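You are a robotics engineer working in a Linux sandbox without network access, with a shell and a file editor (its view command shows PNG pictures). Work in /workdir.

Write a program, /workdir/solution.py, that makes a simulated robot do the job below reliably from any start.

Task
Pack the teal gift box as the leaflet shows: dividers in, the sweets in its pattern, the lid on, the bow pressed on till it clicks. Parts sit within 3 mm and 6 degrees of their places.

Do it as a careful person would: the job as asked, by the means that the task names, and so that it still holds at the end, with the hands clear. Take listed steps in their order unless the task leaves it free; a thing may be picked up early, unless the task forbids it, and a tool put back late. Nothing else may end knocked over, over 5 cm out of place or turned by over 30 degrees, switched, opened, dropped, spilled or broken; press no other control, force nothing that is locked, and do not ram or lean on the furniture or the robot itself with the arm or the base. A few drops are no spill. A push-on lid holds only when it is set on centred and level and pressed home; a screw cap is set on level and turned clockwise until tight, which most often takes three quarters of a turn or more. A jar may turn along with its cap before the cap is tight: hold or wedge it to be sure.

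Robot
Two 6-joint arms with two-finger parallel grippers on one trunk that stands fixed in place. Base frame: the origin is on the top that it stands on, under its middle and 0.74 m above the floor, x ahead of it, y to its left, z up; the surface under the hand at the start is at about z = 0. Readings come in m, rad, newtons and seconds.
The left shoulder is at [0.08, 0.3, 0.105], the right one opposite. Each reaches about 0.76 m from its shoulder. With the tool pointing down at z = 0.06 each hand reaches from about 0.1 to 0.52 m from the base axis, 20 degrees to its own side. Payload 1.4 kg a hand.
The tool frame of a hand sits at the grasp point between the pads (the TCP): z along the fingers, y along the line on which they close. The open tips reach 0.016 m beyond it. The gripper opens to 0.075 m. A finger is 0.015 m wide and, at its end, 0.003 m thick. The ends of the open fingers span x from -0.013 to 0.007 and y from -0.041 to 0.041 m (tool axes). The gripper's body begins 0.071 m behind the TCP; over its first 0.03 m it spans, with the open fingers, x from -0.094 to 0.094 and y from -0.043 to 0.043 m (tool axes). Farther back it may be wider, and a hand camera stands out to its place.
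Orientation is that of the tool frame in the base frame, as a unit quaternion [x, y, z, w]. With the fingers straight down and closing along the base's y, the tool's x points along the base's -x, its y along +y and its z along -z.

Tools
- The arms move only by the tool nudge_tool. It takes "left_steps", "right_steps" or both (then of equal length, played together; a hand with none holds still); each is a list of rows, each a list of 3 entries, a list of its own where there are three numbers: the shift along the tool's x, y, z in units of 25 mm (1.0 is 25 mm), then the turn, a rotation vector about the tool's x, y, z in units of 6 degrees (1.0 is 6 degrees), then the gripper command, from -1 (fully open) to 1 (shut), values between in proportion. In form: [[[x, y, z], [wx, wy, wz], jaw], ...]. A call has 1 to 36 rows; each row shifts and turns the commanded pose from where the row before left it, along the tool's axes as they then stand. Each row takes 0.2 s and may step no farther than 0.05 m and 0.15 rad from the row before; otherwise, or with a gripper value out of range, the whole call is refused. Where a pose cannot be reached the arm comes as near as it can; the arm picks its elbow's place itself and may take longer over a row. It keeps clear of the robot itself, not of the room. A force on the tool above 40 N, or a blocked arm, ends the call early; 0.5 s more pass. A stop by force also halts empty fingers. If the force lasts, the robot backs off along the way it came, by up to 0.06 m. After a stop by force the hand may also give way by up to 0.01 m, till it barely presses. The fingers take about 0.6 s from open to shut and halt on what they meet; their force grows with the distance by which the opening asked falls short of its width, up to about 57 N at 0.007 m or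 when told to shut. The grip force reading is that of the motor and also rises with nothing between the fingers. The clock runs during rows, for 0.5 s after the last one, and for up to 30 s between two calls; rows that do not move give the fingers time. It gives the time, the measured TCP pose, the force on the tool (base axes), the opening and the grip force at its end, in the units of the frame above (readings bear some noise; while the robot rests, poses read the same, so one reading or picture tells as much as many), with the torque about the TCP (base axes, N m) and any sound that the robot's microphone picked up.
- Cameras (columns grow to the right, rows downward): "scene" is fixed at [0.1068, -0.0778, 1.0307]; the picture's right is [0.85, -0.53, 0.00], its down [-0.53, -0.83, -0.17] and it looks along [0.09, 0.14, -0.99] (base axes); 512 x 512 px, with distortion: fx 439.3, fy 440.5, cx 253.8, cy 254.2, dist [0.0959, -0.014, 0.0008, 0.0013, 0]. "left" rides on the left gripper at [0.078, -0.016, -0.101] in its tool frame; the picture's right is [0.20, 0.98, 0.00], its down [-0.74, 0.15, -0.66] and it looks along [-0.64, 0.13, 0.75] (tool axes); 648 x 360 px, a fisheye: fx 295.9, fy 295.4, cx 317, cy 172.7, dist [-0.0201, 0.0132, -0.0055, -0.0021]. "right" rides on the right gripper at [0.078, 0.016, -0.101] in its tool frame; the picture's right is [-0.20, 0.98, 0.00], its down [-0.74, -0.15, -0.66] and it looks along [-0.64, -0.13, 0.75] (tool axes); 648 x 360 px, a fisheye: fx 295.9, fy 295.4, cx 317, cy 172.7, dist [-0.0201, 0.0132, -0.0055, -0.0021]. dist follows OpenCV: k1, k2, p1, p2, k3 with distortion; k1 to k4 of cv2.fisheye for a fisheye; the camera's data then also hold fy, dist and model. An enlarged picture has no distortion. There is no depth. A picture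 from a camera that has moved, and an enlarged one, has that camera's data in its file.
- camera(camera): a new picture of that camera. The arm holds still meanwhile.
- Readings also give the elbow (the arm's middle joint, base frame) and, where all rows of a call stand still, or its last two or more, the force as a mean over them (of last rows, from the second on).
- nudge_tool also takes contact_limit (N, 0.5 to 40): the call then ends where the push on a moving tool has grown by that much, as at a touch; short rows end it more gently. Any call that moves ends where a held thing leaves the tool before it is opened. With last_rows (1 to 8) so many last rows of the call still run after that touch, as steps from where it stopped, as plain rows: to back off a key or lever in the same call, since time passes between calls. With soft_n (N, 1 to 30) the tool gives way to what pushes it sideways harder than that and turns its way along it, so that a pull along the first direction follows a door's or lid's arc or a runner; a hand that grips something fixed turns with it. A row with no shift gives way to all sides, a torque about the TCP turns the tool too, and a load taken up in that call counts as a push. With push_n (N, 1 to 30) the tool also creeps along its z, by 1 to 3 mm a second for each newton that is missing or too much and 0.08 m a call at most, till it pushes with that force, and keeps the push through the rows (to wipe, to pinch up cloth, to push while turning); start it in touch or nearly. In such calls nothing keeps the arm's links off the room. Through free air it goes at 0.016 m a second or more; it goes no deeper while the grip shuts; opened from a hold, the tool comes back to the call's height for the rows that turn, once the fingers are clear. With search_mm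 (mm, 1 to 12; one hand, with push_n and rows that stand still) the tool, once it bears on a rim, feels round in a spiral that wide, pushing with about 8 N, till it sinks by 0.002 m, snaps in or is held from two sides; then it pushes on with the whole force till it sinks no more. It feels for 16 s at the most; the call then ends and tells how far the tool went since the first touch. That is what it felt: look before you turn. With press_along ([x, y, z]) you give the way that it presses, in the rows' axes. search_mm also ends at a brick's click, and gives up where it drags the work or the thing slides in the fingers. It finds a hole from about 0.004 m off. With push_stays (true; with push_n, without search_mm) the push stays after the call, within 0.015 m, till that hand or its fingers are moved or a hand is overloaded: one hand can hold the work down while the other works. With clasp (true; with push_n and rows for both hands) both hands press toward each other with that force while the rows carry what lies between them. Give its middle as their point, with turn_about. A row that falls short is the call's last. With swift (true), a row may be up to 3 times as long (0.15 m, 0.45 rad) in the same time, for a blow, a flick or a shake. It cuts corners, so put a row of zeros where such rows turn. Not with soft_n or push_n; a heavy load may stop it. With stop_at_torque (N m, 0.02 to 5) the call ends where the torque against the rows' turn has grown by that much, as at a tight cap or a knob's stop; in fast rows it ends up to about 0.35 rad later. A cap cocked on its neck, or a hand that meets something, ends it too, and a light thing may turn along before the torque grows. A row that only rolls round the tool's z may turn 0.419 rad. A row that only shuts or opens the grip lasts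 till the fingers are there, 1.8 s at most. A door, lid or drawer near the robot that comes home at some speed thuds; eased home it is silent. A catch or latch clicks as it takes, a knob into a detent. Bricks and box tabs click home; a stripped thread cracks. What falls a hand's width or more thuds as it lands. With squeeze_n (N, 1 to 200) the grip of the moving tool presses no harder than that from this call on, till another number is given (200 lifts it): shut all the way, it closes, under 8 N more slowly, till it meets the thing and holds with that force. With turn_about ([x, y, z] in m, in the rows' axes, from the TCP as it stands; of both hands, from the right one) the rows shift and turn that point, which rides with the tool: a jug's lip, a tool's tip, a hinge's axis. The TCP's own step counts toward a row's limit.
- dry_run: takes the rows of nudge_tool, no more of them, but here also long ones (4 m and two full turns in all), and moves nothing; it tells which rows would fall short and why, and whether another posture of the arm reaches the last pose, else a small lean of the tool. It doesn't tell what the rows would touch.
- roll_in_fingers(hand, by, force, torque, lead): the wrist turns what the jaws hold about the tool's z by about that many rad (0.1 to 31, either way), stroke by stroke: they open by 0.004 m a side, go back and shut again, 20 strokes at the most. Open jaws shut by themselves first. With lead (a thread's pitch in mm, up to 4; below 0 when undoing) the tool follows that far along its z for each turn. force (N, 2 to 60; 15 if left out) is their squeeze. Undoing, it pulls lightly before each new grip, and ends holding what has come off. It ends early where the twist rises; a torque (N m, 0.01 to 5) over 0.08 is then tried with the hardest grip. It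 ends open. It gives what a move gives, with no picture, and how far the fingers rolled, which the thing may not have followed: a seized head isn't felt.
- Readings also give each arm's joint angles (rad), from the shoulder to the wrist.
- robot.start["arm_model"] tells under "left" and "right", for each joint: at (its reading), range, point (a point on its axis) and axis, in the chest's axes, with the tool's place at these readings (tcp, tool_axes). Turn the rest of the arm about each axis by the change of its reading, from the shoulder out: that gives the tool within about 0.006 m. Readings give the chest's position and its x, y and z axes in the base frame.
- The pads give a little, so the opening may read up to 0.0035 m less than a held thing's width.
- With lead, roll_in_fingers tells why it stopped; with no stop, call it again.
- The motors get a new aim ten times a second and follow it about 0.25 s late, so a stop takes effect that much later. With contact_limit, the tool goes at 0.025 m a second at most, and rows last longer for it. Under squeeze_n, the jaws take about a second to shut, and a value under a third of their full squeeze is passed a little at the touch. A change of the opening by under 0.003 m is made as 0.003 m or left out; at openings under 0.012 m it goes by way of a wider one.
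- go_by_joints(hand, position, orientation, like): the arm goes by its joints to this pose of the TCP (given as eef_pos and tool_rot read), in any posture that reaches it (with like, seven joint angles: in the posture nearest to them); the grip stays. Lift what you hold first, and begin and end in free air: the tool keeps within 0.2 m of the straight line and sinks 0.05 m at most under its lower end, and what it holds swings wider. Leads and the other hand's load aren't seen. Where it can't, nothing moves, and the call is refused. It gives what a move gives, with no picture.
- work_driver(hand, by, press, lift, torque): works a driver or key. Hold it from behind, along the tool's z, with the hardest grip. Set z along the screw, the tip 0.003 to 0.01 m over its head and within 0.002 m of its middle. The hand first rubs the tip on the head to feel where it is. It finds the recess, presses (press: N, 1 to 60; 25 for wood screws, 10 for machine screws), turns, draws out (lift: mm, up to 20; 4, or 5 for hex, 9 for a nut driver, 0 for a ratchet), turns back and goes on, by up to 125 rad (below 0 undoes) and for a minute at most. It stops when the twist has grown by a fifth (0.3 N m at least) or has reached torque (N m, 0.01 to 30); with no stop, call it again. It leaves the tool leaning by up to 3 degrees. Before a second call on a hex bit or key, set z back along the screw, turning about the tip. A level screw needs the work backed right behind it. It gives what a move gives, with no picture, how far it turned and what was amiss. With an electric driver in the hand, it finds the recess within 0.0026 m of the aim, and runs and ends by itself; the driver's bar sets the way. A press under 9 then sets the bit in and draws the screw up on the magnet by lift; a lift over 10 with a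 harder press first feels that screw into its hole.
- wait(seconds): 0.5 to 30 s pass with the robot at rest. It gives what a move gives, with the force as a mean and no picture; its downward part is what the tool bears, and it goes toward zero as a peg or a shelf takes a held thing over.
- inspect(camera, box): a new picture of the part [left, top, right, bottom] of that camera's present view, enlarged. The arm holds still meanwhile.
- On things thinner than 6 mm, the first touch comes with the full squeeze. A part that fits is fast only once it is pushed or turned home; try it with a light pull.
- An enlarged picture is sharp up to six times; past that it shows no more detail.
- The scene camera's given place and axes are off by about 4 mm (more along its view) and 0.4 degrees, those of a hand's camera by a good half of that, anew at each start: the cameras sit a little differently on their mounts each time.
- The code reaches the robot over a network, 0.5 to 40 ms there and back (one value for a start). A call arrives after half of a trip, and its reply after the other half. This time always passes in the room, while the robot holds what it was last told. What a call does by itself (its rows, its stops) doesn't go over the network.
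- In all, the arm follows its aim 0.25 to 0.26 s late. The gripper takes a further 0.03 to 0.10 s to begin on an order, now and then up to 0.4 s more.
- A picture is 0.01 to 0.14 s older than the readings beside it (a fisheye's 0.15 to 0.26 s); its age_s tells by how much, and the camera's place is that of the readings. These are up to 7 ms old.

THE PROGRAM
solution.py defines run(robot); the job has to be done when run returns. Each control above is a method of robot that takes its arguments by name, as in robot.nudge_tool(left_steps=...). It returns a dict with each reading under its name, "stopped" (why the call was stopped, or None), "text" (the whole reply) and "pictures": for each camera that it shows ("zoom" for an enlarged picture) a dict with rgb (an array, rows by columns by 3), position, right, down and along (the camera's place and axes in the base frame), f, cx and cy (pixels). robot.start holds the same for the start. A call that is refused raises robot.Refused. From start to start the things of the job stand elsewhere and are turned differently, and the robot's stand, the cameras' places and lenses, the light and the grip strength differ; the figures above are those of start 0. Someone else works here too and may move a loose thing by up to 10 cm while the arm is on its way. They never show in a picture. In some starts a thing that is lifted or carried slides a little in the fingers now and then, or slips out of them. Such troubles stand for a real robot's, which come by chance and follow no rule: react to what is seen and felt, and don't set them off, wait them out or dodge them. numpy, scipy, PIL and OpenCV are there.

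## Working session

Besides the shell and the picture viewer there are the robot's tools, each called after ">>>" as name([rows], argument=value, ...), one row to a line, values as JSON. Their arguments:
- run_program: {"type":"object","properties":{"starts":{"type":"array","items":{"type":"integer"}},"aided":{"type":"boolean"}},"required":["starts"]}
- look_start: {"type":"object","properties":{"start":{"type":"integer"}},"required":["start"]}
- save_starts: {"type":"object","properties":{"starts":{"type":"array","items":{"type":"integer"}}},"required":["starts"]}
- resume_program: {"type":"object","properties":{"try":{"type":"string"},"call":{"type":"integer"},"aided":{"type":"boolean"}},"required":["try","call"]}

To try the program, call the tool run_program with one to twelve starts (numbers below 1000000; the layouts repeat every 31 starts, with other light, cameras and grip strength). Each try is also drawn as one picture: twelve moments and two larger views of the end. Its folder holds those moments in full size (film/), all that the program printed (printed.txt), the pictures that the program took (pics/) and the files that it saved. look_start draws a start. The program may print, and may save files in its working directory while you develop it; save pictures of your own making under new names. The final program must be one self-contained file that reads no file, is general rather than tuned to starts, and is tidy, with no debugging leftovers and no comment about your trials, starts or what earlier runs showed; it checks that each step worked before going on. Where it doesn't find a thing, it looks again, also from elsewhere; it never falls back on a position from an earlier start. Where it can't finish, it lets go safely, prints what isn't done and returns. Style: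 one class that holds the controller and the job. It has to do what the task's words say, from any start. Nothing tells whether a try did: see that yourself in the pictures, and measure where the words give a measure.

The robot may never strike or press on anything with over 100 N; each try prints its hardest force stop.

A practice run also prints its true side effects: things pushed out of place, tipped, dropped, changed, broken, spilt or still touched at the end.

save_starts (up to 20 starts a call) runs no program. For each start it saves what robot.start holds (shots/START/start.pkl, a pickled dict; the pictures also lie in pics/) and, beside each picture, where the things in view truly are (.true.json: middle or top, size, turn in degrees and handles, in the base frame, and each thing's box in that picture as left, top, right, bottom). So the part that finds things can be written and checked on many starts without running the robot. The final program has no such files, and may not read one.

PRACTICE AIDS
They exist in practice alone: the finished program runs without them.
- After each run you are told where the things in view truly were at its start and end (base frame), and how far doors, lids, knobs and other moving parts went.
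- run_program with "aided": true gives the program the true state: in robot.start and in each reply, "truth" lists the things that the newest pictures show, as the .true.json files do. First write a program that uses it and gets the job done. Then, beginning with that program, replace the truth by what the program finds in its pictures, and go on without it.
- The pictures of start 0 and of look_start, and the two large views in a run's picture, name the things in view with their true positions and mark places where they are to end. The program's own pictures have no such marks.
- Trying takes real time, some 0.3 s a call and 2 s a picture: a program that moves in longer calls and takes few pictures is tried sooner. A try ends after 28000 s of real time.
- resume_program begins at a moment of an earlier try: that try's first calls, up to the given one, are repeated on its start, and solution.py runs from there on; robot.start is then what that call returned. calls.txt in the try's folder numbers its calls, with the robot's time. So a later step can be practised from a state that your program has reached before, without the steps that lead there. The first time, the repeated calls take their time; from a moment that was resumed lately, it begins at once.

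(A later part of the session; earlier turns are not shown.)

```bash
cd /workdir && cat src/g_job.py | head -520
```

```text
    # ------------------------------------------------------------ finding things

    def view_pose(self, hand, point, roll=0.0, height=0.09):
        """A pose within reach from which the hand's camera sees a point, or None.

        The hand stays short of a far point; at a near one it turns aside and goes a little beyond.
        """
        facing, side = self.facing(hand, point), np.copysign(70 * DEG, roll)
        short = [(back, roll * max(0, 1 - back / 0.12), lean) for back in np.arange(0, 0.3, 0.02) for lean in (0, 12, 24)]
        beyond = [(-back, turn, lean) for turn in (roll, side, -side) for back in (0, 0.02, 0.04, 0.06)
                  for lean in (0, -12) if back * np.cos(turn) < 0.025]
        near = norm(point[:2] - self.arms[hand].chain["points"][0, :2]) < 0.2
        for back, turn, lean in beyond if near else short:
            spot = point[:2] - back * np.array([np.cos(facing), np.sin(facing)])
            goal = pointing_down(np.r_[spot, height], facing + turn, lean * DEG)
            if self.strain(hand, goal, 0) < CRAMPED:
                return goal
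        return None

    def add_view(self, name, pictures):
        """Keeps pictures for the finders, masked where the robot is in the way."""
        for picture in pictures:
            picture["hidden"] = shadow(picture, self.blockers(name))
        if name != "scene" or not self.views or self.views[-1].name != "scene":
            self.views.append(SimpleNamespace(name=name, pictures=[], gone=[]))
        self.views[-1].pictures += pictures
        self.views[-1].finds = {}

    def view_from_above(self, stance):
        """Takes enlarged pictures of the whole table, with the arms swung aside."""
        self.park(*HANDS, stance=stance)
        lens = self.robot.start["pictures"]["scene"]
        table = np.stack(np.meshgrid(np.linspace(0.08, 0.52, 12), np.linspace(-0.55, 0.7, 32), 0), -1)
        pixels = project(lens, apply(inv(self.camera("scene")), table.reshape(-1, 3)))
        size = int(0.36 * lens["rgb"].shape[0])
        corners = itertools.product(np.linspace(0, lens["rgb"].shape[0] - size, 3).astype(int), repeat=2)
        self.add_view("scene", [self.picture("scene", np.r_[corner, np.add(corner, size)].tolist()) for corner in corners
                                if (np.abs(pixels - corner - size / 2).max(1) < 0.42 * size).any()])

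    def view_from_hand(self, hand):
        """Takes pictures of the table with a free hand's camera, from places that differ a little each time."""
        if hand == self.holder:
            return
        self.set_jaw(hand, FULL_OPENING)
        foot, pictures = self.arms[hand].chain["points"][0], []
        side = np.sign(foot[1])
        for ahead, outward, yaw in TOUR:
            goals = (pointing_down((foot[0] + ahead + dx, foot[1] + side * (outward + dy), 0.135), side * (yaw + turn) * DEG)
                     for dx, dy, turn in self.random.uniform((-0.02, -0.03, -25), (0.01, 0, 25), (12, 3)))
            if self.go(hand, next((goal for goal in goals if self.strain(hand, goal, 0) < CRAMPED), None)):
                pictures.append(self.picture(hand))
                self.add_view(hand, pictures[-1:])
        self.add_view(hand, pictures)

    def forget_views(self):
        self.views, self.looks = [], 0

    def finds(self, finder, name):
        """What the present views show of this name, less what has been taken since."""
        found = []
        for view in self.views:
            if finder not in view.finds:
                for picture in view.pictures * (view.name == "scene"):
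                    picture["camera"] = self.camera("scene")
                view.finds[finder] = finder(view.pictures)
            for T in view.finds[finder][name]:
                if all(norm(gap(T, other)[:2]) > 0.018 for other in found + view.gone):
                    found.append(T)
        return found

    def search(self, finder, name, count=1, wanted=lambda T: True):
        """Finds things of a name, in ever more thorough looks over the table till there are that many."""
        looks = [(self.view_from_above, 0), (self.view_from_above, 1)] + [(self.view_from_hand, h) for h in HANDS]
        while True:
            found = list(filter(wanted, self.finds(finder, name)))
            self.note("search", name=name, looks=self.looks, found=np.array([T[:2, 3] * 1e3 for T in found]).round().tolist())  #dev
            if len(found) >= count or self.looks == len(looks):
                return found
            look, argument = looks[self.looks]
            look(argument)
            self.looks += 1

    def packed_sweets(self):
        return [at for kind, at in self.packed if kind.shape is SWEET]

    def nearer_hand(self, T):
        return "left" if T[1, 3] > 0 else "right"

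    def in_box(self, T, margin=0.0):
        return (np.abs(apply(inv(self.estimate("box")), T[:3, 3])[:2]) - margin < (0.1, 0.077)).all()

    def strayed(self, T):
        """Whether a part lies elsewhere than those of its kind first did."""
        return bool(self.homes) and all(norm(gap(T, home)[:2]) > 0.015 for home in self.homes)

    def perched(self, T):
        """Whether a part at this pose may have fallen onto the box."""
        return bool(self.lost) and self.strayed(T) and self.in_box(T, self.kind.perch[0] * MM)

    def strays_in_cells(self):
        """The poses of the cells that hold a sweet which was not packed there, from a few looks into the box."""
        cells = [cell for cell in CELLS if all(norm(gap(cell, at)[:2]) > 0.02 for at in self.packed_sweets())]
        hand, filled = self.nearer_hand(self.estimate("box")), []
        self.set_jaw(hand, FULL_OPENING)
        for roll in np.radians([0, 60, -60]):
            if cells and self.go(hand, self.view_pose(hand, self.estimate("box")[:3, 3], roll, 0.11)):
                if self.sight_box(hand, self.wide_picture(hand)):
                    picture, box = self.picture(hand), self.in_camera(hand, "box")
                    answers = [cell_is_filled(picture, box @ cell, self.in_the_way(hand)) for cell in cells]
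                    self.note("cells", share=[cell_is_filled(picture, box @ cell, self.in_the_way(hand)) is not None and int(100 * cell_is_filled.last) for cell in cells])  #dev
                    filled += [cell for cell, answer in zip(cells, answers) if answer]
                    cells = [cell for cell, answer in zip(cells, answers) if answer is None]
        return [self.estimate("box") @ cell for cell in filled]

    def loose_parts(self, count):
        """Where parts of the present kind lie that are not yet packed; any that fell into the box come first.

        What is found at the robot's own feet, or where two close looks showed nothing, is no part.
        """
        def unpacked(T):
            if norm(self.posts - T[:2, 3]).min() < 0.075 or sum(norm(gap(T, M)[:2]) < 0.02 for M in self.mirages) > 1:
                return False
            if self.kind.shape is not SWEET:
                return not self.in_box(T) or (self.perched(T) and not self.kind.slender)
            return all(norm(gap(self.estimate("box") @ at, T)[:2]) > 0.025 for at in self.packed_sweets())

        strays = list(filter(unpacked, self.strays_in_cells())) if self.lost and self.kind.shape is SWEET else []
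        if strays:
            return strays
        found = self.search(self.kind.finder, self.kind.name, count, unpacked) or list(filter(unpacked, self.lost))
        found = [raised(T, self.perched(T) * self.kind.perch[1] * MM) for T in found]
        return [T for T in found if self.in_box(T) and self.setbacks(None, T) < 4] or found

    def locate_box(self):
        """Finds the box anew, wherever it is, and keeps its ends as they were."""
        self.forget_views()
        found = self.search(find_box, "box")
        if not found:
            raise Unfinished("the box is not to be found")
        yaw = yaw_of(self.estimate("box") if self.box_home is None else self.box_home)
        T = flat(*found[0][:2, 3], yaw + wrap(yaw_of(found[0]) - yaw, np.pi))
        self.assume("box", T, spread((10, 10, 0.3), (0.05, 0.05, 3)))
        self.sight("scene", [self.enlarged("scene", T[:3, 3], 0.16)], "box", BOX, self.teal())
        if self.box_home is None:
            self.box_home = flat(*T[:2, 3], yaw_of(T))

    # ------------------------------------------------------------ close looks

    def wide_picture(self, hand):
        return self.picture(hand, [144, 0, 504, 360])

    def contents(self):
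        """The solids that stand in the box, in its frame."""
        return [s for kind, place in self.packed for s in placed(place, kind.shape)]

    def in_the_way(self, hand):
        """What may hide a sweet from a hand's camera, in that camera's frame."""
        return self.blockers(hand) + placed(self.in_camera(hand, "box"), BOX_WALLS + self.contents())

    def lid_is_on(self):
        return any(kind.name == "lid" for kind, _ in self.packed)

    def teal(self):
        """The box's colour, which is paler where it may be seen through the lid."""
        return "veiled teal" if self.kind.name in ("lid", "bow") else "teal"

    def sight_box(self, hand, wide):
        """Measures the box, which may have been nudged since the last look; by its lid once that is on."""
        self.doubt("box", spread((0.2, 0.2, 0), (0, 0, 0.1)))
        slack = spread((6, 6, 0), (0, 0, 3))
        if self.lid_is_on():
            return self.sight(hand, [wide], "box", placed(flat(0, 0, 0, FLANGE), LID_LINES), "trim", BOX_WALLS, slack)
        sweets = [s for at in self.packed_sweets() for s in placed(at, SWEET)]
        return self.sight(hand, [self.picture(hand), wide], "box", BOX, self.teal(), sweets, slack)

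    def part_pose(self):
        return self.estimate("part") if self.holder is None else self.tool(self.holder) @ self.estimate("part")

    def toppled(self):
        return tilt_of(self.part_pose()) > 45 * DEG

    def sight_part(self, hand, wide=None, any_yaw=False):
        """Measures the part by each of its marks; the last mark decides whether it was seen."""
        for solids, colour, close in self.kind.marks:
            middle = apply(self.part_pose(), corners_of(solids).mean(0))
            picture = self.enlarged(hand, middle, 0.07) if close else wide or self.wide_picture(hand)
            if any_yaw and self.kind.yaw_step and solids is self.kind.marks[-1][0]:
                self.find_yaw(hand, picture, solids, colour)
            seen = self.sight(hand, [picture], "part", solids, colour, BOX_WALLS + self.contents(),
                              slack=self.kind.slides_within if self.holder else None)
        if seen and solids is SWEET and not (self.holder or self.toppled()):
            T = self.in_camera(hand, "part")
            seen = (flavour_at(picture, apply(T, UP * BALL)) == self.kind.name
                    and grain_mismatch(picture, T, self.in_the_way(hand)) < 0.25)
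            self.note("flavour", ok=seen, rgb=np.array(flavour_at.last), m=grain_mismatch(picture, T, self.in_the_way(hand)))  #dev
        return seen

    def sight_loose(self, hand):
        """Measures a part that is to be taken, and the box too if the fingers must go into one of its cells."""
        if self.kind.shape is SWEET and self.in_box(self.estimate("part")):
            self.sight_box(hand, self.wide_picture(hand))
        return self.sight_part(hand)

    def find_yaw(self, hand, picture, solids, colour):
        """Tries every yaw of the part, and starts its estimate anew from the best."""
        step, angles, tries = self.kind.yaw_step, self.read_angles(hand), []
        guess, _, prior = self.forecast(lambda state: self.in_camera(hand, "part", angles, state))
        for turn in (flat(0, 0, yaw * DEG) for yaw in range(0, 180, step)):
            axes = np.kron(np.eye(2), turn[:3, :3])
            doubt = 2 * axes.T @ prior @ axes + spread(1.4, (0.5, 0.5, step / 2))
            tries.append(search_outline(picture, solids, colour, guess @ turn, doubt, self.blockers(hand), 1000))
        T = self.camera(hand) @ max(tries, key=lambda pair: pair[0])[1]
        if self.strayed(T):
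            self.assume("part", T, spread(2, 2))
        else:
            self.assume("part", flat(*T[:2, 3], yaw_of(T)), spread((2, 2, 0.5), (0.1, 0.1, 2)))

    def find_lie(self, hand):
        """Tries the ways in which a sweet may lie, in views from three sides, and starts its estimate anew from the best."""
        lies = [flat(0, 0, heading * DEG) @ pose(turn=(0, tilt * DEG, 0)) @ pose(-UP * BALL)
                for heading, tilt in [*itertools.product(range(0, 360, 30), (70, 115)), (0, 175)]]
        T, views = self.estimate("part"), []
        for roll in np.radians([0, 70, -70]):
            if roll and not self.view_part(hand, T, roll):
                continue
            picture = self.enlarged(hand, apply(T, UP * BALL), 0.07)
            eye, blockers = inv(self.camera(hand)), self.in_the_way(hand)
            fits = [fit_outline([picture], SWEET, "rough", eye @ T, spread((7, 7, 2), 0.1), blockers)]
            for guess in eye @ pose(apply(inv(eye) @ fits[0].pose, UP * BALL)) @ lies:
                fits.append(refine_outline([picture], SWEET, "rough", guess, spread(3, (12, 5, 0.1)), blockers, guess))
            scores = [fit.share - 1.5 * grain_mismatch(picture, fit.pose, blockers) for fit in fits]
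            scores[0] += 0.1
            views.append([(score, inv(eye) @ fit.pose) for score, fit in zip(scores, fits)])
            self.note("lie", upright=scores[0], best=max(scores[1:]))  #dev
            if scores[0] > max(0.55, *scores[1:]) + 0.1:
                break
        best = max(zip(*views), key=lambda lie: sum(score for score, _ in lie))
        T = max(best, key=lambda view: view[0])[1]
        self.assume("part", T, spread(2, (4, 4, 0.1)) if tilt_of(T) > 45 * DEG else self.kind.found_within)

    def calibrate(self):
        """Learns the arms' errors from their fingers and from views of the box; anew if the box moved meanwhile."""
        for attempt in range(4):
            self.start_filter()
            self.locate_box()
            before, sighted = self.in_camera("scene", "box"), 0
            for hand in HANDS[::-1]:
                for roll, opening in ((0, FULL_OPENING), (-75 * DEG, 0.03), (75 * DEG, 0.055)):
                    self.set_jaw(hand, opening)
                    self.go(hand, self.view_pose(hand, self.estimate("box")[:3, 3], roll))
                    wide = self.wide_picture(hand)
                    self.sight_fingers(hand, wide)
                    sighted += self.sight_box(hand, wide)
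            self.locate_box()
            shift = step_of(inv(before) @ self.in_camera("scene", "box"))
            self.note("calibrated", sighted=sighted, shift=np.r_[shift[:3] * 1e3, shift[3:] / DEG])  #dev
            if sighted >= 5 - attempt and norm(shift[:2]) < 4 * MM and abs(shift[5]) < 2 * DEG:
                return

    # ------------------------------------------------------------ planning
< truncated lines 262-270 >
...above it; infinite if it cannot be.

        A pose so near to the robot itself that the arm may decline it costs CRAMPED or more.
        """
        chain = self.arms[hand].chain
        roll = abs(wrap(yaw_of(T) + np.pi - self.facing(hand, T[:3, 3])))
        space = self.elbow_room(hand, T)
        if roll > 2.3 or space < -0.012 or not 0.08 < norm(T[:2, 3] - chain["points"][0, :2]) < 0.62:
            return np.inf
        low = self.angles_for(hand, T)
        room = min(joint_room(chain, low), joint_room(chain, self.angles_for(hand, raised(T, clearance))))
        if room < 0.06:
            return np.inf
        space = min(space, self.elbow_room(hand, forward(chain, low)[0]))
        return 6 * max(0, 0.25 - room) + 0.1 * roll + 70 * max(0, 0.03 - space) + CRAMPED * (space < 0.008)

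    def easiest(self, hand, T, turns, grasp):
        """Among the turned poses that are alike for a part, the easiest to reach, with its strain."""
        facing = self.facing(hand, T[:3, 3]) + np.pi
        options = sorted((T @ flat(0, 0, 2 * np.pi * k / turns) for k in range(turns)),
                         key=lambda option: abs(wrap(yaw_of(option @ grasp) - facing)))
        best = (np.inf, options[0])
        for option in options[:max(2, turns // 2)]:
            tool = option @ grasp
            cost = self.strain(hand, tool) + self.setbacks(hand, tool) + self.pinch(tool, self.kind.parting + 1.5)
            best = min(best, (cost, option), key=lambda pair: pair[0])
            if cost < 0.15:
                break
        return best

    def setbacks(self, hand, T):
        """The cost of a tool pose near which tries have failed; the more alike, the higher."""
        steps = [(other == hand, gap(T, tried), tried[:3, 1]) for other, tried in self.failures]
        return sum(1 + same * (1 + 2 * (norm(step[3:]) < 0.1)) + 2 * (abs(T[:3, 1] @ across) > 0.98)
                   for same, step, across in steps if norm(step[:2]) < 0.02)

    def into_cell(self, T, opening):
        """A tool pose at a sweet, shifted till fingers at this opening in mm go into its cell; and the room they lack."""
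        if self.kind.shape is not SWEET or not self.in_box(T):
            return T, 0.0
        half, box = (opening / 2 + 3.3) * MM, self.estimate("box")
        corners = apply(inv(box) @ T, [(x, y, FINGER_TIP) for x in (-0.0073, 0.0063) for y in (-half, half)])[:, :2]
        corners += wrap(corners.mean(0) - (PITCH / 2, 0), PITCH) - corners.mean(0)
        low, high = -0.0213 - corners.min(0), 0.0213 - corners.max(0)
        shift = np.where(low < high, np.minimum(np.maximum(0, low), high), (low + high) / 2)
        return moved(T, box[:3, :2] @ shift), max(0, *(low - high))

    def pinch(self, T, opening):
        """The cost of a tool pose at a sweet, for what the fingers lack of room beside it."""
        shifted, lack = self.into_cell(T, opening)
        return (0.3 * norm(gap(shifted, T)[:3]) + lack) / MM

    def ways(self, sources, places):
        """For each source and each place in the box's frame, the easiest way to carry the part there."""
        kind = self.kind
        ways = [[SimpleNamespace(cost=np.inf) for _ in places] for _ in sources]
        for lean, hand, (x, yaw) in itertools.product(np.radians([0, 10, -10, 19, -19, 27]), HANDS, kind.holds):
            toll = 1.5 * abs(lean) + 0.006 * max(0, x) + 0.3 * (kind.name == "bow" and yaw % 45 > 0)
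            if max(way.cost for row in ways for way in row) <= toll or (lean < 0 and x > 50):
                continue
            low_end = pose((3 * MM * np.sign(lean), 0, FINGER_TIP))
            grasp = pointing_down((x * MM, 0, kind.tips * MM), yaw * DEG, lean) @ inv(low_end)
            picks = [self.easiest(hand, T, kind.turns[0], grasp) for T in sources]
            puts = [self.easiest(hand, self.estimate("box") @ place, kind.turns[1], grasp) for place in places]
            for (i, pick), (j, put) in itertools.product(enumerate(picks), enumerate(puts)):
                cost = pick[0] + put[0] + toll + 2 * norm(gap(pick[1], put[1])[3:]) * (kind.name == "lid")
                if cost < ways[i][j].cost:
                    ways[i][j] = SimpleNamespace(cost=cost, hand=hand, grasp=grasp, source=pick[1], goal=put[1],
                                                 place=places[j])
        return ways

    def choose(self, sources, places):
        """The way to the first place that can be served, with the parts shared out best; None if none can."""
        ways = self.ways(sources, places)
        costs = np.minimum([[way.cost for way in row] for row in ways], 100)
        pairs = [(j, i) for i, j in zip(*optimize.linear_sum_assignment(costs)) if costs[i, j] < 100]
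        return ways[min(pairs)[1]][min(pairs)[0]] if pairs else None

    # ------------------------------------------------------------ taking and placing

    def settle(self, hand, aim, hover, look, tolerance):
        """Hovers over the pose that aim gives, looking and correcting till the tool is right above it."""
        for attempt in range(6):
            if not (self.go(hand, raised(aim(), hover * MM)) and look()):
                return False
            miss = gap(raised(aim(), hover * MM), self.tool(hand))
            error = norm(miss[:2]) / MM + self.kind.radius * norm(miss[3:]) + 0.2 * abs(miss[2]) / MM
            self.note("settle", miss=np.r_[miss[:3] * 1e3, miss[3:] / DEG], error=error)  #dev
            if error < tolerance * (1 + 0.2 * attempt):
                return True
        return False

    def stand_off(self, hand, T, back, up):
        """Moves to a look at where the tool is to go, from behind and above as far as there is room."""
        for shift in (back, back / 2, 0):
            goal = moved(T, shift * flat(0, 0, yaw_of(T))[:3, 0] + up * UP)
            if self.strain(hand, goal, 0) < (CRAMPED if shift == 0 else 1.2):
                return self.go(hand, goal)
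        return self.go(hand, raised(T, 0.04))

    def view_part(self, hand, T, roll=0.0):
        """Moves to a look at a part at this pose; a slender one is seen from its side."""
        if self.kind.slender:
            across = wrap(yaw_of(T) + np.pi / 2 - self.facing(hand, T[:3, 3]), np.pi)
            roll = across - np.clip(across, -30 * DEG, 30 * DEG) + roll / 2
        return self.go(hand, self.view_pose(hand, T[:3, 3], roll, T[2, 3] + (self.kind.top + 45) * MM))

    def expect(self, T, doubt):
        """Starts the part's estimate at a pose; one that has strayed from where it first lay may lie on something."""
        self.assume("part", T, doubt * self.kind.found_within)
        if self.perched(T) or (self.strayed(T) and not self.in_box(T)):
            self.doubt("part", doubt * self.kind.strays_within)

    def spot(self, way):
        """Looks from a distance whether the part is where it was found, and how it lies."""
        hand = way.hand
        self.expect(way.source, 1.0)
        self.set_jaw(hand, FULL_OPENING)
        if not ((self.kind.slender and self.view_part(hand, way.source))
                or self.stand_off(hand, way.source @ way.grasp, 0.04, 0.045)):
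            return False
        seen = self.sight_part(hand, any_yaw=True)
        if self.kind.shape is SWEET and (self.share < 0.8 or not seen) and (self.share > 0.3 or self.in_box(way.source)):
            self.find_lie(hand)
            return self.sight_part(hand)
        return seen

    def holds(self, hand):
        return self.opening(hand) > 0.6 * self.kind.width[0] * MM

    def take(self, way):
        """Picks the part up; tells whether it is in the hand.

        A sweet is taken by its ball. A grip that is too wide lies on its paper cup and is made anew higher up.
        """
        hand, kind, arm = way.hand, self.kind, self.arms[way.hand]
        self.expect(way.source, 0.5)

        def aim():
            T = raised(self.estimate("part") @ way.grasp, arm.shallow * (kind.shape is SWEET))
            return self.into_cell(T, kind.parting)[0]

        for _ in range(3):
            self.set_jaw(hand, (kind.parting if self.in_box(way.source) else kind.opening) * MM)
            if not self.settle(hand, aim, kind.top - kind.tips + 9, lambda: self.sight_loose(hand), 1.8):
                return False
            if self.lower(hand, aim(), 0.006) > 4 * MM:
                self.rise(hand)
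                return False
            self.note("down", miss=gap(aim(), self.tool(hand))[:3] * 1e3, part=self.estimate("part"), F=self.reading[hand + "_force"])  #dev
            self.close_on(way)
            width = self.opening(hand) / MM
            if kind.width[0] < width < kind.width[1] and self.rise(hand) and self.holds(hand):
                return True
            self.release(hand)
            if kind.shape is not SWEET or kind.width[0] < width < kind.width[1]:
                return False
            arm.shallow = np.clip(arm.shallow + np.sign(width - kind.width[1]) * 1.5 * MM, -1.5 * MM, 3 * MM)
        return False

    def close_on(self, way):
        """Shuts the fingers on the part, which centres it between them."""
        hand, tips = way.hand, self.kind.tips * MM * UP
        self.grip(hand, 0, squeeze_n=self.kind.squeeze)
        held = inv(self.tool(hand)) @ self.estimate("part")
        turn = pose(turn=(0, rotvec(held @ way.grasp)[1], 0)) @ inv(way.grasp)
        self.assume("part", pose(apply(held, tips) * (1, 0, 1), turn[:3, :3]) @ pose(-tips), self.kind.held_within)
        self.holder, self.origin = hand, self.arms[hand].aim
        self.note("grip", opening=self.opening(hand) * 1e3, F=self.reading[hand + "_grip_force"], held=self.estimate("part") @ way.grasp)  #dev

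    def rise(self, hand):
        return self.glide(hand, raised(self.tool(hand, self.arms[hand].aim), 0.03))

    def release(self, hand):
        """Lets go and draws the hand straight up; the part is then looked for where it was left."""
        self.assume("part", self.part_pose(), self.kind.lands_within)
        self.holder = None
        self.grip(hand, max(self.kind.parting * MM, self.opening(hand) + 6 * MM), squeeze_n=200)
        self.rise(hand)

    def way_to_turn(self, turn):
        """The easiest way to take a toppled sweet across its cup and set it down turned toward upright by so much.

        Where the fingers have no room for that, they take it from another side and only bring it to a vacant spot.
        It is best laid down in line with the arm, which can then turn it further.
        """
        T, ways = self.estimate("part"), []
        hold, here = pose((0, 0, 5 * MM - FINGER_TIP)), flat(*apply(T, UP * 0.013)[:2], 0, lowest(T, SWEET))
        others = self.finds(self.kind.finder, self.kind.name)
        vacant = [spot for spot in self.vacant if all(norm(gap(spot, other)[:2]) > 0.03 for other in others)][-3:] or [here]
        square = yaw_of(self.estimate("box")) if self.in_box(T) else heading_of(T)
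        grips = [(heading_of(T) + (90 - 90 * side) * DEG, bias * DEG, side * turn)
                 for side in (1, -1) for bias in (0, 7, -7, 14)]
        grips += [(square + yaw * DEG, bias * DEG, 0) for yaw in range(0, 360, 45) for bias in (0, 15, -15)]
        for hand, (yaw, bias, swing) in itertools.product(HANDS, grips):
            pick = pointing_down(apply(T, UP * 0.013), yaw, bias - swing / 2) @ hold
            toll = (self.strain(hand, pick) + self.setbacks(hand, pick) + self.pinch(pick, CELL_OPENING)
                    + 4 * abs(bias) + 1.8 * (not swing))
            grounds = vacant + [here] * (swing != 0 and not self.in_box(T))
            for ground, roll in itertools.product(grounds, np.radians([0, 45, -45, 80, -80, 110, -110])):
                middle = ground[:3, 3] + UP * 0.016
                put = pointing_down(middle, self.facing(hand, middle) + roll, bias + swing / 2) @ hold
                askew = abs(np.sin(roll + heading_of(T) - yaw)) + self.random.uniform(0, 0.3)
                ways.append(SimpleNamespace(cost=toll + askew + (toll < np.inf and self.strain(hand, put)), hand=hand,
                                            grasp=inv(T) @ pick, put=put, ground=ground[2, 3], turn=abs(swing)))
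        return min(ways, key=lambda way: way.cost)

    def turn_up(self):
        """Turns a toppled sweet toward upright, and gives the pose at which to look for it next.

        The wrist cannot lean far enough to do that in one go: a sweet that lies on its ball
        is laid on the side of its cup, and from there it is set on its base. Where a finger
        lands on a sweet that lies against a wall, closing a little rolls the sweet clear.
        """
        tilt, ground = tilt_of(self.estimate("part")), lowest(self.estimate("part"), SWEET)
        way = self.way_to_turn(min(tilt - (75 if tilt > 90 * DEG else 14) * DEG, 58 * DEG))
        hand = way.hand
        self.note("turn", hand=way.hand, cost=way.cost, turn=way.turn / DEG, tilt=tilt / DEG, heading=heading_of(self.estimate("part")) / DEG, ground=ground * 1e3, put=way.put[:3, 3] * 1e3)  #dev

        def aim():
            return self.into_cell(self.estimate("part") @ way.grasp, CELL_OPENING)[0]

        self.set_jaw(hand, (CELL_OPENING if self.in_box(aim()) else self.kind.opening) * MM)
        if way.cost == np.inf or not self.settle(hand, aim, 32, lambda: self.sight_loose(hand), 2 - self.in_box(aim())):
            self.failures.append((hand, aim()))
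        elif self.lower(hand, aim(), 0.006) > 7 * MM:
            self.note("blocked", miss=gap(aim(), self.tool(hand))[:3] * 1e3)  #dev
            self.failures.append((hand, aim()))
            self.grip(hand, 0.024, squeeze_n=self.kind.squeeze)
            self.rise(hand)
        else:
            self.close_on(way)
            self.doubt("part", spread(1, (8, 8, 0)))
            if self.rise(hand) and self.go(hand, raised(way.put, 0.025)) and self.holds(hand):
                self.sight_part(hand)
                T, ground = self.part_pose(), way.ground
                self.note("turned", tilt=tilt_of(T) / DEG, held=self.estimate("part") @ way.grasp)  #dev
                rest = unit(np.cross(T[:3, 2], UP)) * np.clip(tilt_of(T) - tilt + way.turn, -8 * DEG, 8 * DEG)
                self.go(hand, turned_about(self.tool(hand), apply(T, UP * BALL), rest))
                self.lower(hand, raised(self.tool(hand), ground - lowest(self.part_pose(), SWEET) - 2 * MM), 0.004)
                self.note("set", tilt=tilt_of(self.part_pose()) / DEG, over=(lowest(self.part_pose(), SWEET) - ground) * 1e3)  #dev
            else:
                self.failures.append((hand, self.tool(hand, self.origin)))
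            self.release(hand)
        return flat(*apply(self.estimate("part"), UP * BALL)[:2], 0, ground)

    def put_back(self):
        """Sets what a hand still holds down where it was taken from, and lets go."""
        hand = self.holder
        if hand and self.holds(hand):
            self.go(hand, raised(self.tool(hand, self.origin), 0.04))
```

>>> run_program(starts=[182,201,203,204,206,208,209,211,213,215], aided=true)

```text
start 182: the program ran to its end; ended at 1291 s after 728 calls; force stops 0; side effects: none; picture: runs/035_start182/film.png
truly, at the start (base frame, m): teal gift box middle [0.186, 0.097, 0.013], turned -178.0 degrees; long divider middle [0.256, 0.293, 0.017], turned -51.0 degrees; long divider middle [0.283, 0.315, 0.017], turned -51.0 degrees; short divider middle [0.31, 0.337, 0.017], turned -51.0 degrees; short divider middle [0.338, 0.359, 0.017], turned -51.0 degrees; short divider middle [0.365, 0.381, 0.017], turned -51.0 degrees; chocolate sweet middle [0.324, -0.102, 0.019], turned -110.0 degrees; chocolate sweet middle [0.303, -0.159, 0.019], turned -73.0 degrees; chocolate sweet middle [0.282, -0.215, 0.019], turned -36.0 degrees; chocolate sweet middle [0.261, -0.271, 0.019], turned 1.0 degrees; coconut sweet middle [0.38, -0.123, 0.019], turned -73.0 degrees; coconut sweet middle [0.359, -0.179, 0.019], turned -36.0 degrees; coconut sweet middle [0.338, -0.236, 0.019], turned 1.0 degrees; coconut sweet middle [0.317, -0.292, 0.019], turned 38.0 degrees; pink sweet middle [0.436, -0.144, 0.019], turned -36.0 degrees; pink sweet middle [0.415, -0.2, 0.019], turned 1.0 degrees
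truly, at the end (base frame, m): teal gift box middle [0.188, 0.094, 0.013], turned -178.0 degrees; long divider middle [0.19, 0.071, 0.014], turned 2.0 degrees; long divider middle [0.188, 0.118, 0.014], turned 2.0 degrees; short divider middle [0.142, 0.093, 0.014], turned -88.0 degrees; short divider middle [0.189, 0.094, 0.014], turned -88.0 degrees; short divider middle [0.235, 0.096, 0.014], turned -88.0 degrees; chocolate sweet middle [0.256, 0.144, 0.02], turned -92.0 degrees; chocolate sweet middle [0.121, 0.044, 0.02], turned -161.0 degrees; chocolate sweet middle [0.116, 0.139, 0.02], turned 42.0 degrees; chocolate sweet middle [0.26, 0.05, 0.02], turned 78.0 degrees; coconut sweet middle [0.162, 0.14, 0.02], turned -11.0 degrees; coconut sweet middle [0.26, 0.098, 0.02], turned 42.0 degrees; coconut sweet middle [0.213, 0.049, 0.02], turned 123.0 degrees; coconut sweet middle [0.118, 0.092, 0.02], turned 42.0 degrees; pink sweet middle [0.164, 0.095, 0.02], turned 26.0 degrees; pink sweet middle [0.211, 0.143, 0.02], turned 79.0 degrees
The gift box is packed.
real 1788 s cpu 144

start 201: the program ran to its end; ended at 1040 s after 505 calls; force stops 0; side effects: none; picture: runs/035_start201/film.png
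truly, at the start (base frame, m): teal gift box middle [0.252, 0.186, 0.013], turned 88.0 degrees; long divider middle [0.143, 0.427, 0.017], turned -77.0 degrees; long divider middle [0.177, 0.434, 0.017], turned -77.0 degrees; short divider middle [0.211, 0.442, 0.017], turned -77.0 degrees; short divider middle [0.246, 0.45, 0.017], turned -77.0 degrees; short divider middle [0.28, 0.457, 0.017], turned -77.0 degrees; chocolate sweet middle [0.168, 0.02, 0.019], turned -89.0 degrees; chocolate sweet middle [0.168, -0.04, 0.019], turned -52.0 degrees; chocolate sweet middle [0.169, -0.1, 0.019], turned -15.0 degrees; chocolate sweet middle [0.17, -0.16, 0.019], turned 22.0 degrees; coconut sweet middle [0.228, 0.02, 0.019], turned -52.0 degrees; coconut sweet middle [0.228, -0.04, 0.019], turned -15.0 degrees; coconut sweet middle [0.229, -0.1, 0.019], turned 22.0 degrees; coconut sweet middle [0.23, -0.16, 0.019], turned 59.0 degrees; pink sweet middle [0.288, 0.021, 0.019], turned -15.0 degrees; pink sweet middle [0.288, -0.039, 0.019], turned 22.0 degrees
truly, at the end (base frame, m): teal gift box middle [0.253, 0.186, 0.013], turned 88.0 degrees; long divider middle [0.23, 0.187, 0.014], turned 88.0 degrees; long divider middle [0.277, 0.186, 0.014], turned 88.0 degrees; short divider middle [0.253, 0.355, 0.01], turned -119.0 degrees; short divider middle [0.251, 0.139, 0.014], turned 178.0 degrees; short divider middle [0.253, 0.187, 0.014], turned 178.0 degrees; chocolate sweet middle [0.168, 0.02, 0.019], turned -89.0 degrees; chocolate sweet middle [0.168, -0.04, 0.019], turned -52.0 degrees; chocolate sweet middle [0.169, -0.1, 0.019], turned -15.0 degrees; chocolate sweet middle [0.17, -0.16, 0.019], turned 22.0 degrees; coconut sweet middle [0.228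, 0.02, 0.019], turned -52.0 degrees; coconut sweet middle [0.228, -0.04, 0.019], turned -15.0 degrees; coconut sweet middle [0.229, -0.1, 0.019], turned 22.0 degrees; coconut sweet middle [0.23, -0.16, 0.019], turned 59.0 degrees; pink sweet middle [0.288, 0.021, 0.019], turned -15.0 degrees; pink sweet middle [0.288, -0.039, 0.019], turned 22.0 degrees
Not done: 1 of the short parts could not be placed; short not packed; chocolate not packed; coconut not packed; pink not packed; lid not packed; bow not packed
real 1255 s cpu 88

start 203: the program ran to its end; ended at 1707 s after 944 calls; force stops 0; side effects: none; picture: runs/035_start203/film.png
truly, at the start (base frame, m): teal gift box middle [0.183, 0.046, 0.013], turned 169.0 degrees; long divider middle [0.2, 0.349, 0.017], turned -89.0 degrees; long divider middle [0.235, 0.349, 0.017], turned -89.0 degrees; short divider middle [0.27, 0.349, 0.017], turned -89.0 degrees; short divider middle [0.305, 0.35, 0.017], turned -89.0 degrees; short divider middle [0.34, 0.35, 0.017], turned -89.0 degrees; chocolate sweet middle [0.237, -0.128, 0.019], turned -110.0 degrees; chocolate sweet middle [0.216, -0.185, 0.019], turned -73.0 degrees; chocolate sweet middle [0.196, -0.241, 0.019], turned -36.0 degrees; chocolate sweet middle [0.175, -0.297, 0.019], turned 1.0 degrees; coconut sweet middle [0.293, -0.149, 0.019], turned -73.0 degrees; coconut sweet middle [0.273, -0.205, 0.019], turned -36.0 degrees; coconut sweet middle [0.252, -0.262, 0.019], turned 1.0 degrees; coconut sweet middle [0.231, -0.318, 0.019], turned 38.0 degrees; pink sweet middle [0.35, -0.17, 0.019], turned -36.0 degrees; pink sweet middle [0.329, -0.226, 0.019], turned 1.0 degrees
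truly, at the end (base frame, m): teal gift box middle [0.184, 0.044, 0.013], turned 168.0 degrees; long divider middle [0.179, 0.021, 0.014], turned 168.0 degrees; long divider middle [0.189, 0.067, 0.014], turned 168.0 degrees; short divider middle [0.184, 0.044, 0.014], turned 78.0 degrees; short divider middle [0.23, 0.034, 0.014], turned 78.0 degrees; short divider middle [0.138, 0.053, 0.014], turned 78.0 degrees; chocolate sweet middle [0.123, 0.103, 0.02], turned -137.0 degrees; chocolate sweet middle [0.106, 0.01, 0.02], turned -167.0 degrees; chocolate sweet middle [0.264, 0.078, 0.02], turned -33.0 degrees; chocolate sweet middle [0.245, -0.015, 0.02], turned 118.0 degrees; coconut sweet middle [0.114, 0.056, 0.02], turned -161.0 degrees; coconut sweet middle [0.254, 0.03, 0.02], turned 11.0 degrees; coconut sweet middle [0.198, -0.006, 0.02], turned 64.0 degrees; coconut sweet middle [0.171, 0.095, 0.02], turned 56.0 degrees; pink sweet middle [0.217, 0.085, 0.02], turned -79.0 degrees; pink sweet middle [0.152, 0.003, 0.02], turned -26.0 degrees
The gift box is packed.
real 2306 s cpu 196

start 204: the program ran to its end; ended at 1981 s after 1069 calls; force stops 0; side effects: none; picture: runs/035_start204/film.png
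truly, at the start (base frame, m): teal gift box middle [0.238, 0.276, 0.013], turned -172.0 degrees; long divider middle [0.097, 0.547, 0.017], turned -95.0 degrees; long divider middle [0.132, 0.544, 0.017], turned -95.0 degrees; short divider middle [0.166, 0.541, 0.017], turned -95.0 degrees; short divider middle [0.201, 0.539, 0.017], turned -95.0 degrees; short divider middle [0.236, 0.536, 0.017], turned -95.0 degrees; chocolate sweet middle [0.281, 0.053, 0.019], turned -71.0 degrees; chocolate sweet middle [0.3, -0.004, 0.019], turned -34.0 degrees; chocolate sweet middle [0.32, -0.061, 0.019], turned 3.0 degrees; chocolate sweet middle [0.339, -0.117, 0.019], turned 40.0 degrees; coconut sweet middle [0.337, 0.072, 0.019], turned -34.0 degrees; coconut sweet middle [0.357, 0.016, 0.019], turned 3.0 degrees; coconut sweet middle [0.376, -0.041, 0.019], turned 40.0 degrees; coconut sweet middle [0.396, -0.098, 0.019], turned 77.0 degrees; pink sweet middle [0.394, 0.092, 0.019], turned 3.0 degrees; pink sweet middle [0.414, 0.035, 0.019], turned 40.0 degrees
truly, at the end (base frame, m): teal gift box middle [0.239, 0.277, 0.013], turned -172.0 degrees; long divider middle [0.236, 0.3, 0.014], turned -172.0 degrees; long divider middle [0.243, 0.254, 0.014], turned -172.0 degrees; short divider middle [0.24, 0.277, 0.014], turned 98.0 degrees; short divider middle [0.286, 0.284, 0.014], turned 98.0 degrees; short divider middle [0.193, 0.271, 0.014], turned 98.0 degrees; chocolate sweet middle [0.162, 0.312, 0.02], turned 114.0 degrees; chocolate sweet middle [0.176, 0.221, 0.02], turned 21.0 degrees; chocolate sweet middle [0.316, 0.241, 0.02], turned 82.0 degrees; chocolate sweet middle [0.301, 0.334, 0.02], turned 108.0 degrees; coconut sweet middle [0.168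, 0.268, 0.02], turned -77.0 degrees; coconut sweet middle [0.209, 0.319, 0.02], turned 120.0 degrees; coconut sweet middle [0.271, 0.234, 0.02], turned 46.0 degrees; coconut sweet middle [0.311, 0.288, 0.02], turned 130.0 degrees; pink sweet middle [0.217, 0.274, 0.02], turned 160.0 degrees; pink sweet middle [0.223, 0.227, 0.02], turned 83.0 degrees
The gift box is packed.
real 2598 s cpu 227

start 206: the program ran to its end; ended at 1589 s after 874 calls; force stops 0; side effects: none; picture: runs/035_start206/film.png
truly, at the start (base frame, m): teal gift box middle [0.256, 0.162, 0.013], turned 169.0 degrees; long divider middle [0.282, 0.365, 0.017], turned -81.0 degrees; long divider middle [0.317, 0.37, 0.017], turned -81.0 degrees; short divider middle [0.351, 0.375, 0.017], turned -81.0 degrees; short divider middle [0.386, 0.38, 0.017], turned -81.0 degrees; short divider middle [0.42, 0.386, 0.017], turned -81.0 degrees; chocolate sweet middle [0.173, -0.121, 0.019], turned -72.0 degrees; chocolate sweet middle [0.191, -0.178, 0.019], turned -35.0 degrees; chocolate sweet middle [0.21, -0.235, 0.019], turned 2.0 degrees; chocolate sweet middle [0.228, -0.292, 0.019], turned 39.0 degrees; coconut sweet middle [0.23, -0.102, 0.019], turned -35.0 degrees; coconut sweet middle [0.248, -0.159, 0.019], turned 2.0 degrees; coconut sweet middle [0.267, -0.217, 0.019], turned 39.0 degrees; coconut sweet middle [0.285, -0.274, 0.019], turned 76.0 degrees; pink sweet middle [0.287, -0.084, 0.019], turned 2.0 degrees; pink sweet middle [0.306, -0.141, 0.019], turned 39.0 degrees
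truly, at the end (base frame, m): teal gift box middle [0.258, 0.162, 0.013], turned 169.0 degrees; long divider middle [0.263, 0.185, 0.014], turned 168.0 degrees; long divider middle [0.253, 0.139, 0.014], turned 169.0 degrees; short divider middle [0.304, 0.153, 0.014], turned 79.0 degrees; short divider middle [0.258, 0.162, 0.014], turned -101.0 degrees; short divider middle [0.212, 0.172, 0.014], turned 79.0 degrees; chocolate sweet middle [0.198, 0.221, 0.02], turned 82.0 degrees; chocolate sweet middle [0.336, 0.195, 0.02], turned 30.0 degrees; chocolate sweet middle [0.179, 0.132, 0.02], turned 95.0 degrees; chocolate sweet middle [0.318, 0.101, 0.02], turned 153.0 degrees; coconut sweet middle [0.244, 0.213, 0.02], turned -60.0 degrees; coconut sweet middle [0.328, 0.148, 0.02], turned 66.0 degrees; coconut sweet middle [0.189, 0.176, 0.02], turned -169.0 degrees; coconut sweet middle [0.272, 0.112, 0.02], turned 154.0 degrees; pink sweet middle [0.29, 0.204, 0.02], turned 153.0 degrees; pink sweet middle [0.282, 0.159, 0.02], turned 89.0 degrees
The gift box is packed.
real 2301 s cpu 185

start 208: the program ran to its end; ended at 2473 s after 1226 calls; force stops 0; side effects: none; picture: runs/035_start208/film.png
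truly, at the start (base frame, m): teal gift box middle [0.214, -0.061, 0.013], turned 38.0 degrees; long divider middle [0.22, 0.178, 0.017], turned -73.0 degrees; long divider middle [0.254, 0.188, 0.017], turned -73.0 degrees; short divider middle [0.287, 0.198, 0.017], turned -73.0 degrees; short divider middle [0.321, 0.208, 0.017], turned -73.0 degrees; short divider middle [0.354, 0.218, 0.017], turned -73.0 degrees; chocolate sweet middle [0.24, -0.301, 0.019], turned -109.0 degrees; chocolate sweet middle [0.22, -0.358, 0.019], turned -72.0 degrees; chocolate sweet middle [0.201, -0.415, 0.019], turned -35.0 degrees; chocolate sweet middle [0.182, -0.471, 0.019], turned 2.0 degrees; coconut sweet middle [0.296, -0.32, 0.019], turned -72.0 degrees; coconut sweet middle [0.277, -0.377, 0.019], turned -35.0 degrees; coconut sweet middle [0.258, -0.434, 0.019], turned 2.0 degrees; coconut sweet middle [0.238, -0.491, 0.019], turned 39.0 degrees; pink sweet middle [0.353, -0.34, 0.019], turned -35.0 degrees; pink sweet middle [0.334, -0.396, 0.019], turned 2.0 degrees
truly, at the end (base frame, m): teal gift box middle [0.217, -0.07, 0.013], turned 37.0 degrees; long divider middle [0.203, -0.051, 0.014], turned -143.0 degrees; long divider middle [0.231, -0.089, 0.014], turned 37.0 degrees; short divider middle [0.217, -0.07, 0.014], turned -53.0 degrees; short divider middle [0.179, -0.099, 0.014], turned -53.0 degrees; short divider middle [0.254, -0.042, 0.014], turned -53.0 degrees; chocolate sweet middle [0.3, -0.067, 0.02], turned -62.0 degrees; chocolate sweet middle [0.189, -0.15, 0.02], turned 10.0 degrees; chocolate sweet middle [0.132, -0.076, 0.02], turned 167.0 degrees; chocolate sweet middle [0.245, 0.009, 0.02], turned 143.0 degrees; coconut sweet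 middle [0.265, -0.093, 0.02], turned -36.0 degrees; coconut sweet middle [0.17, -0.047, 0.02], turned 63.0 degrees; coconut sweet middle [0.161, -0.112, 0.02], turned 114.0 degrees; coconut sweet middle [0.274, -0.027, 0.02], turned 120.0 degrees; pink sweet middle [0.227, -0.122, 0.02], turned 18.0 degrees; pink sweet middle [0.236, -0.056, 0.02], turned 52.0 degrees
The gift box is packed.
real 2969 s cpu 259

start 209: the program ran to its end; ended at 1693 s after 973 calls; force stops 0; side effects: none; picture: runs/035_start209/film.png
truly, at the start (base frame, m): teal gift box middle [0.244, 0.012, 0.013], turned -178.0 degrees; long divider middle [0.17, 0.307, 0.017], turned -115.0 degrees; long divider middle [0.201, 0.292, 0.017], turned -115.0 degrees; short divider middle [0.233, 0.277, 0.017], turned -115.0 degrees; short divider middle [0.265, 0.263, 0.017], turned -115.0 degrees; short divider middle [0.296, 0.248, 0.017], turned -115.0 degrees; chocolate sweet middle [0.356, -0.18, 0.019], turned -95.0 degrees; chocolate sweet middle [0.35, -0.239, 0.019], turned -58.0 degrees; chocolate sweet middle [0.345, -0.299, 0.019], turned -21.0 degrees; chocolate sweet middle [0.34, -0.359, 0.019], turned 16.0 degrees; coconut sweet middle [0.416, -0.185, 0.019], turned -58.0 degrees; coconut sweet middle [0.41, -0.245, 0.019], turned -21.0 degrees; coconut sweet middle [0.405, -0.305, 0.019], turned 16.0 degrees; coconut sweet middle [0.4, -0.364, 0.019], turned 53.0 degrees; pink sweet middle [0.475, -0.19, 0.019], turned -21.0 degrees; pink sweet middle [0.47, -0.25, 0.019], turned 16.0 degrees
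truly, at the end (base frame, m): teal gift box middle [0.243, 0.019, 0.013], turned -179.0 degrees; long divider middle [0.243, 0.042, 0.014], turned -179.0 degrees; long divider middle [0.243, -0.005, 0.014], turned -179.0 degrees; short divider middle [0.29, 0.019, 0.014], turned 91.0 degrees; short divider middle [0.196, 0.018, 0.014], turned 91.0 degrees; short divider middle [0.243, 0.019, 0.014], turned 91.0 degrees; chocolate sweet middle [0.313, 0.066, 0.02], turned -19.0 degrees; chocolate sweet middle [0.173, -0.029, 0.02], turned -28.0 degrees; chocolate sweet middle [0.314, -0.028, 0.02], turned 25.0 degrees; chocolate sweet middle [0.172, 0.065, 0.02], turned 122.0 degrees; coconut sweet middle [0.173, 0.019, 0.02], turned 17.0 degrees; coconut sweet middle [0.219, 0.066, 0.02], turned 99.0 degrees; coconut sweet middle [0.314, 0.02, 0.02], turned 151.0 degrees; coconut sweet middle [0.268, -0.026, 0.02], turned 114.0 degrees; pink sweet middle [0.266, 0.068, 0.02], turned 9.0 degrees; pink sweet middle [0.267, 0.02, 0.02], turned -29.0 degrees
The gift box is packed.
real 2294 s cpu 139

start 211: the program ran to its end; ended at 1418 s after 764 calls; force stops 0; side effects: none; picture: runs/035_start211/film.png
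truly, at the start (base frame, m): teal gift box middle [0.285, 0.126, 0.013], turned 92.0 degrees; long divider middle [0.203, 0.403, 0.017], turned -103.0 degrees; short divider middle [0.237, 0.395, 0.017], turned -103.0 degrees; short divider middle [0.271, 0.387, 0.017], turned -103.0 degrees; short divider middle [0.305, 0.38, 0.017], turned -103.0 degrees; chocolate sweet middle [0.177, -0.099, 0.019], turned -84.0 degrees; chocolate sweet middle [0.183, -0.158, 0.019], turned -47.0 degrees; chocolate sweet middle [0.189, -0.218, 0.019], turned -10.0 degrees; chocolate sweet middle [0.194, -0.278, 0.019], turned 27.0 degrees; coconut sweet middle [0.237, -0.093, 0.019], turned -47.0 degrees; coconut sweet middle [0.243, -0.153, 0.019], turned -10.0 degrees; coconut sweet middle [0.248, -0.212, 0.019], turned 27.0 degrees; coconut sweet middle [0.254, -0.272, 0.019], turned 64.0 degrees; pink sweet middle [0.297, -0.087, 0.019], turned -10.0 degrees; pink sweet middle [0.302, -0.147, 0.019], turned 27.0 degrees; pink sweet middle [0.308, -0.207, 0.019], turned 64.0 degrees
truly, at the end (base frame, m): teal gift box middle [0.287, 0.126, 0.013], turned 92.0 degrees; long divider middle [0.263, 0.125, 0.014], turned 92.0 degrees; long divider middle [0.31, 0.127, 0.014], turned 92.0 degrees; short divider middle [0.288, 0.078, 0.014], turned -178.0 degrees; short divider middle [0.287, 0.126, 0.014], turned -178.0 degrees; short divider middle [0.285, 0.173, 0.014], turned -178.0 degrees; chocolate sweet middle [0.238, 0.195, 0.02], turned -144.0 degrees; chocolate sweet middle [0.332, 0.197, 0.02], turned 29.0 degrees; chocolate sweet middle [0.336, 0.058, 0.02], turned 80.0 degrees; chocolate sweet middle [0.243, 0.055, 0.02], turned 58.0 degrees; coconut sweet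 middle [0.286, 0.196, 0.02], turned 14.0 degrees; coconut sweet middle [0.334, 0.151, 0.02], turned 21.0 degrees; coconut sweet middle [0.241, 0.103, 0.02], turned 103.0 degrees; coconut sweet middle [0.289, 0.055, 0.02], turned -176.0 degrees; pink sweet middle [0.287, 0.149, 0.02], turned 4.0 degrees; pink sweet middle [0.241, 0.148, 0.02], turned 133.0 degrees
Not done: the box is not to be found; bow not packed
real 1970 s cpu 148

start 213: the program ran to its end; ended at 1269 s after 694 calls; force stops 0; side effects: none; picture: runs/035_start213/film.png
truly, at the start (base frame, m): teal gift box middle [0.186, 0.097, 0.013], turned -178.0 degrees; long divider middle [0.256, 0.293, 0.017], turned -51.0 degrees; long divider middle [0.283, 0.315, 0.017], turned -51.0 degrees; short divider middle [0.31, 0.337, 0.017], turned -51.0 degrees; short divider middle [0.338, 0.359, 0.017], turned -51.0 degrees; short divider middle [0.365, 0.381, 0.017], turned -51.0 degrees; chocolate sweet middle [0.324, -0.102, 0.019], turned -110.0 degrees; chocolate sweet middle [0.303, -0.159, 0.019], turned -73.0 degrees; chocolate sweet middle [0.282, -0.215, 0.019], turned -36.0 degrees; chocolate sweet middle [0.261, -0.271, 0.019], turned 1.0 degrees; coconut sweet middle [0.38, -0.123, 0.019], turned -73.0 degrees; coconut sweet middle [0.359, -0.179, 0.019], turned -36.0 degrees; coconut sweet middle [0.338, -0.236, 0.019], turned 1.0 degrees; coconut sweet middle [0.317, -0.292, 0.019], turned 38.0 degrees; pink sweet middle [0.436, -0.144, 0.019], turned -36.0 degrees; pink sweet middle [0.415, -0.2, 0.019], turned 1.0 degrees
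truly, at the end (base frame, m): teal gift box middle [0.189, 0.095, 0.013], turned -178.0 degrees; long divider middle [0.19, 0.071, 0.014], turned 2.0 degrees; long divider middle [0.188, 0.118, 0.014], turned 2.0 degrees; short divider middle [0.142, 0.093, 0.014], turned -88.0 degrees; short divider middle [0.236, 0.097, 0.014], turned -87.0 degrees; short divider middle [0.189, 0.094, 0.014], turned -88.0 degrees; chocolate sweet middle [0.257, 0.144, 0.02], turned -92.0 degrees; chocolate sweet middle [0.121, 0.044, 0.02], turned -160.0 degrees; chocolate sweet middle [0.116, 0.138, 0.02], turned 42.0 degrees; chocolate sweet middle [0.262, 0.053, 0.02], turned 79.0 degrees; coconut sweet middle [0.163, 0.141, 0.02], turned -10.0 degrees; coconut sweet middle [0.26, 0.098, 0.02], turned 42.0 degrees; coconut sweet middle [0.119, 0.093, 0.02], turned -11.0 degrees; coconut sweet middle [0.215, 0.048, 0.02], turned -139.0 degrees; pink sweet middle [0.165, 0.095, 0.02], turned 26.0 degrees; pink sweet middle [0.212, 0.143, 0.02], turned 78.0 degrees
The gift box is packed.
real 1737 s cpu 140

start 215: the program ran to its end; ended at 1232 s after 694 calls; force stops 0; side effects: none; picture: runs/035_start215/film.png
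truly, at the start (base frame, m): teal gift box middle [0.214, 0.049, 0.013], turned -85.0 degrees; long divider middle [0.231, 0.304, 0.017], turned -89.0 degrees; long divider middle [0.266, 0.305, 0.017], turned -89.0 degrees; short divider middle [0.301, 0.305, 0.017], turned -89.0 degrees; short divider middle [0.336, 0.306, 0.017], turned -89.0 degrees; short divider middle [0.371, 0.306, 0.017], turned -89.0 degrees; chocolate sweet middle [0.215, -0.202, 0.019], turned -70.0 degrees; chocolate sweet middle [0.235, -0.258, 0.019], turned -33.0 degrees; chocolate sweet middle [0.255, -0.315, 0.019], turned 4.0 degrees; chocolate sweet middle [0.275, -0.371, 0.019], turned 41.0 degrees; coconut sweet middle [0.272, -0.182, 0.019], turned -33.0 degrees; coconut sweet middle [0.292, -0.238, 0.019], turned 4.0 degrees; coconut sweet middle [0.312, -0.295, 0.019], turned 41.0 degrees; coconut sweet middle [0.332, -0.351, 0.019], turned 78.0 degrees; pink sweet middle [0.328, -0.162, 0.019], turned 4.0 degrees; pink sweet middle [0.348, -0.218, 0.019], turned 41.0 degrees
truly, at the end (base frame, m): teal gift box middle [0.215, 0.046, 0.013], turned -86.0 degrees; long divider middle [0.239, 0.047, 0.014], turned 94.0 degrees; long divider middle [0.192, 0.044, 0.014], turned 94.0 degrees; short divider middle [0.215, 0.045, 0.014], turned -176.0 degrees; short divider middle [0.212, 0.092, 0.014], turned -176.0 degrees; short divider middle [0.218, -0.002, 0.014], turned -176.0 degrees; chocolate sweet middle [0.267, -0.022, 0.02], turned -8.0 degrees; chocolate sweet middle [0.172, -0.028, 0.02], turned 1.0 degrees; chocolate sweet middle [0.163, 0.111, 0.02], turned 112.0 degrees; chocolate sweet middle [0.257, 0.118, 0.02], turned 150.0 degrees; coconut sweet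 middle [0.26, 0.073, 0.02], turned 30.0 degrees; coconut sweet middle [0.17, 0.019, 0.02], turned 37.0 degrees; coconut sweet middle [0.209, 0.114, 0.02], turned 135.0 degrees; coconut sweet middle [0.221, -0.023, 0.02], turned 142.0 degrees; pink sweet middle [0.218, 0.023, 0.02], turned -22.0 degrees; pink sweet middle [0.168, 0.064, 0.02], turned 97.0 degrees
The gift box is packed.
real 1703 s cpu 129
```

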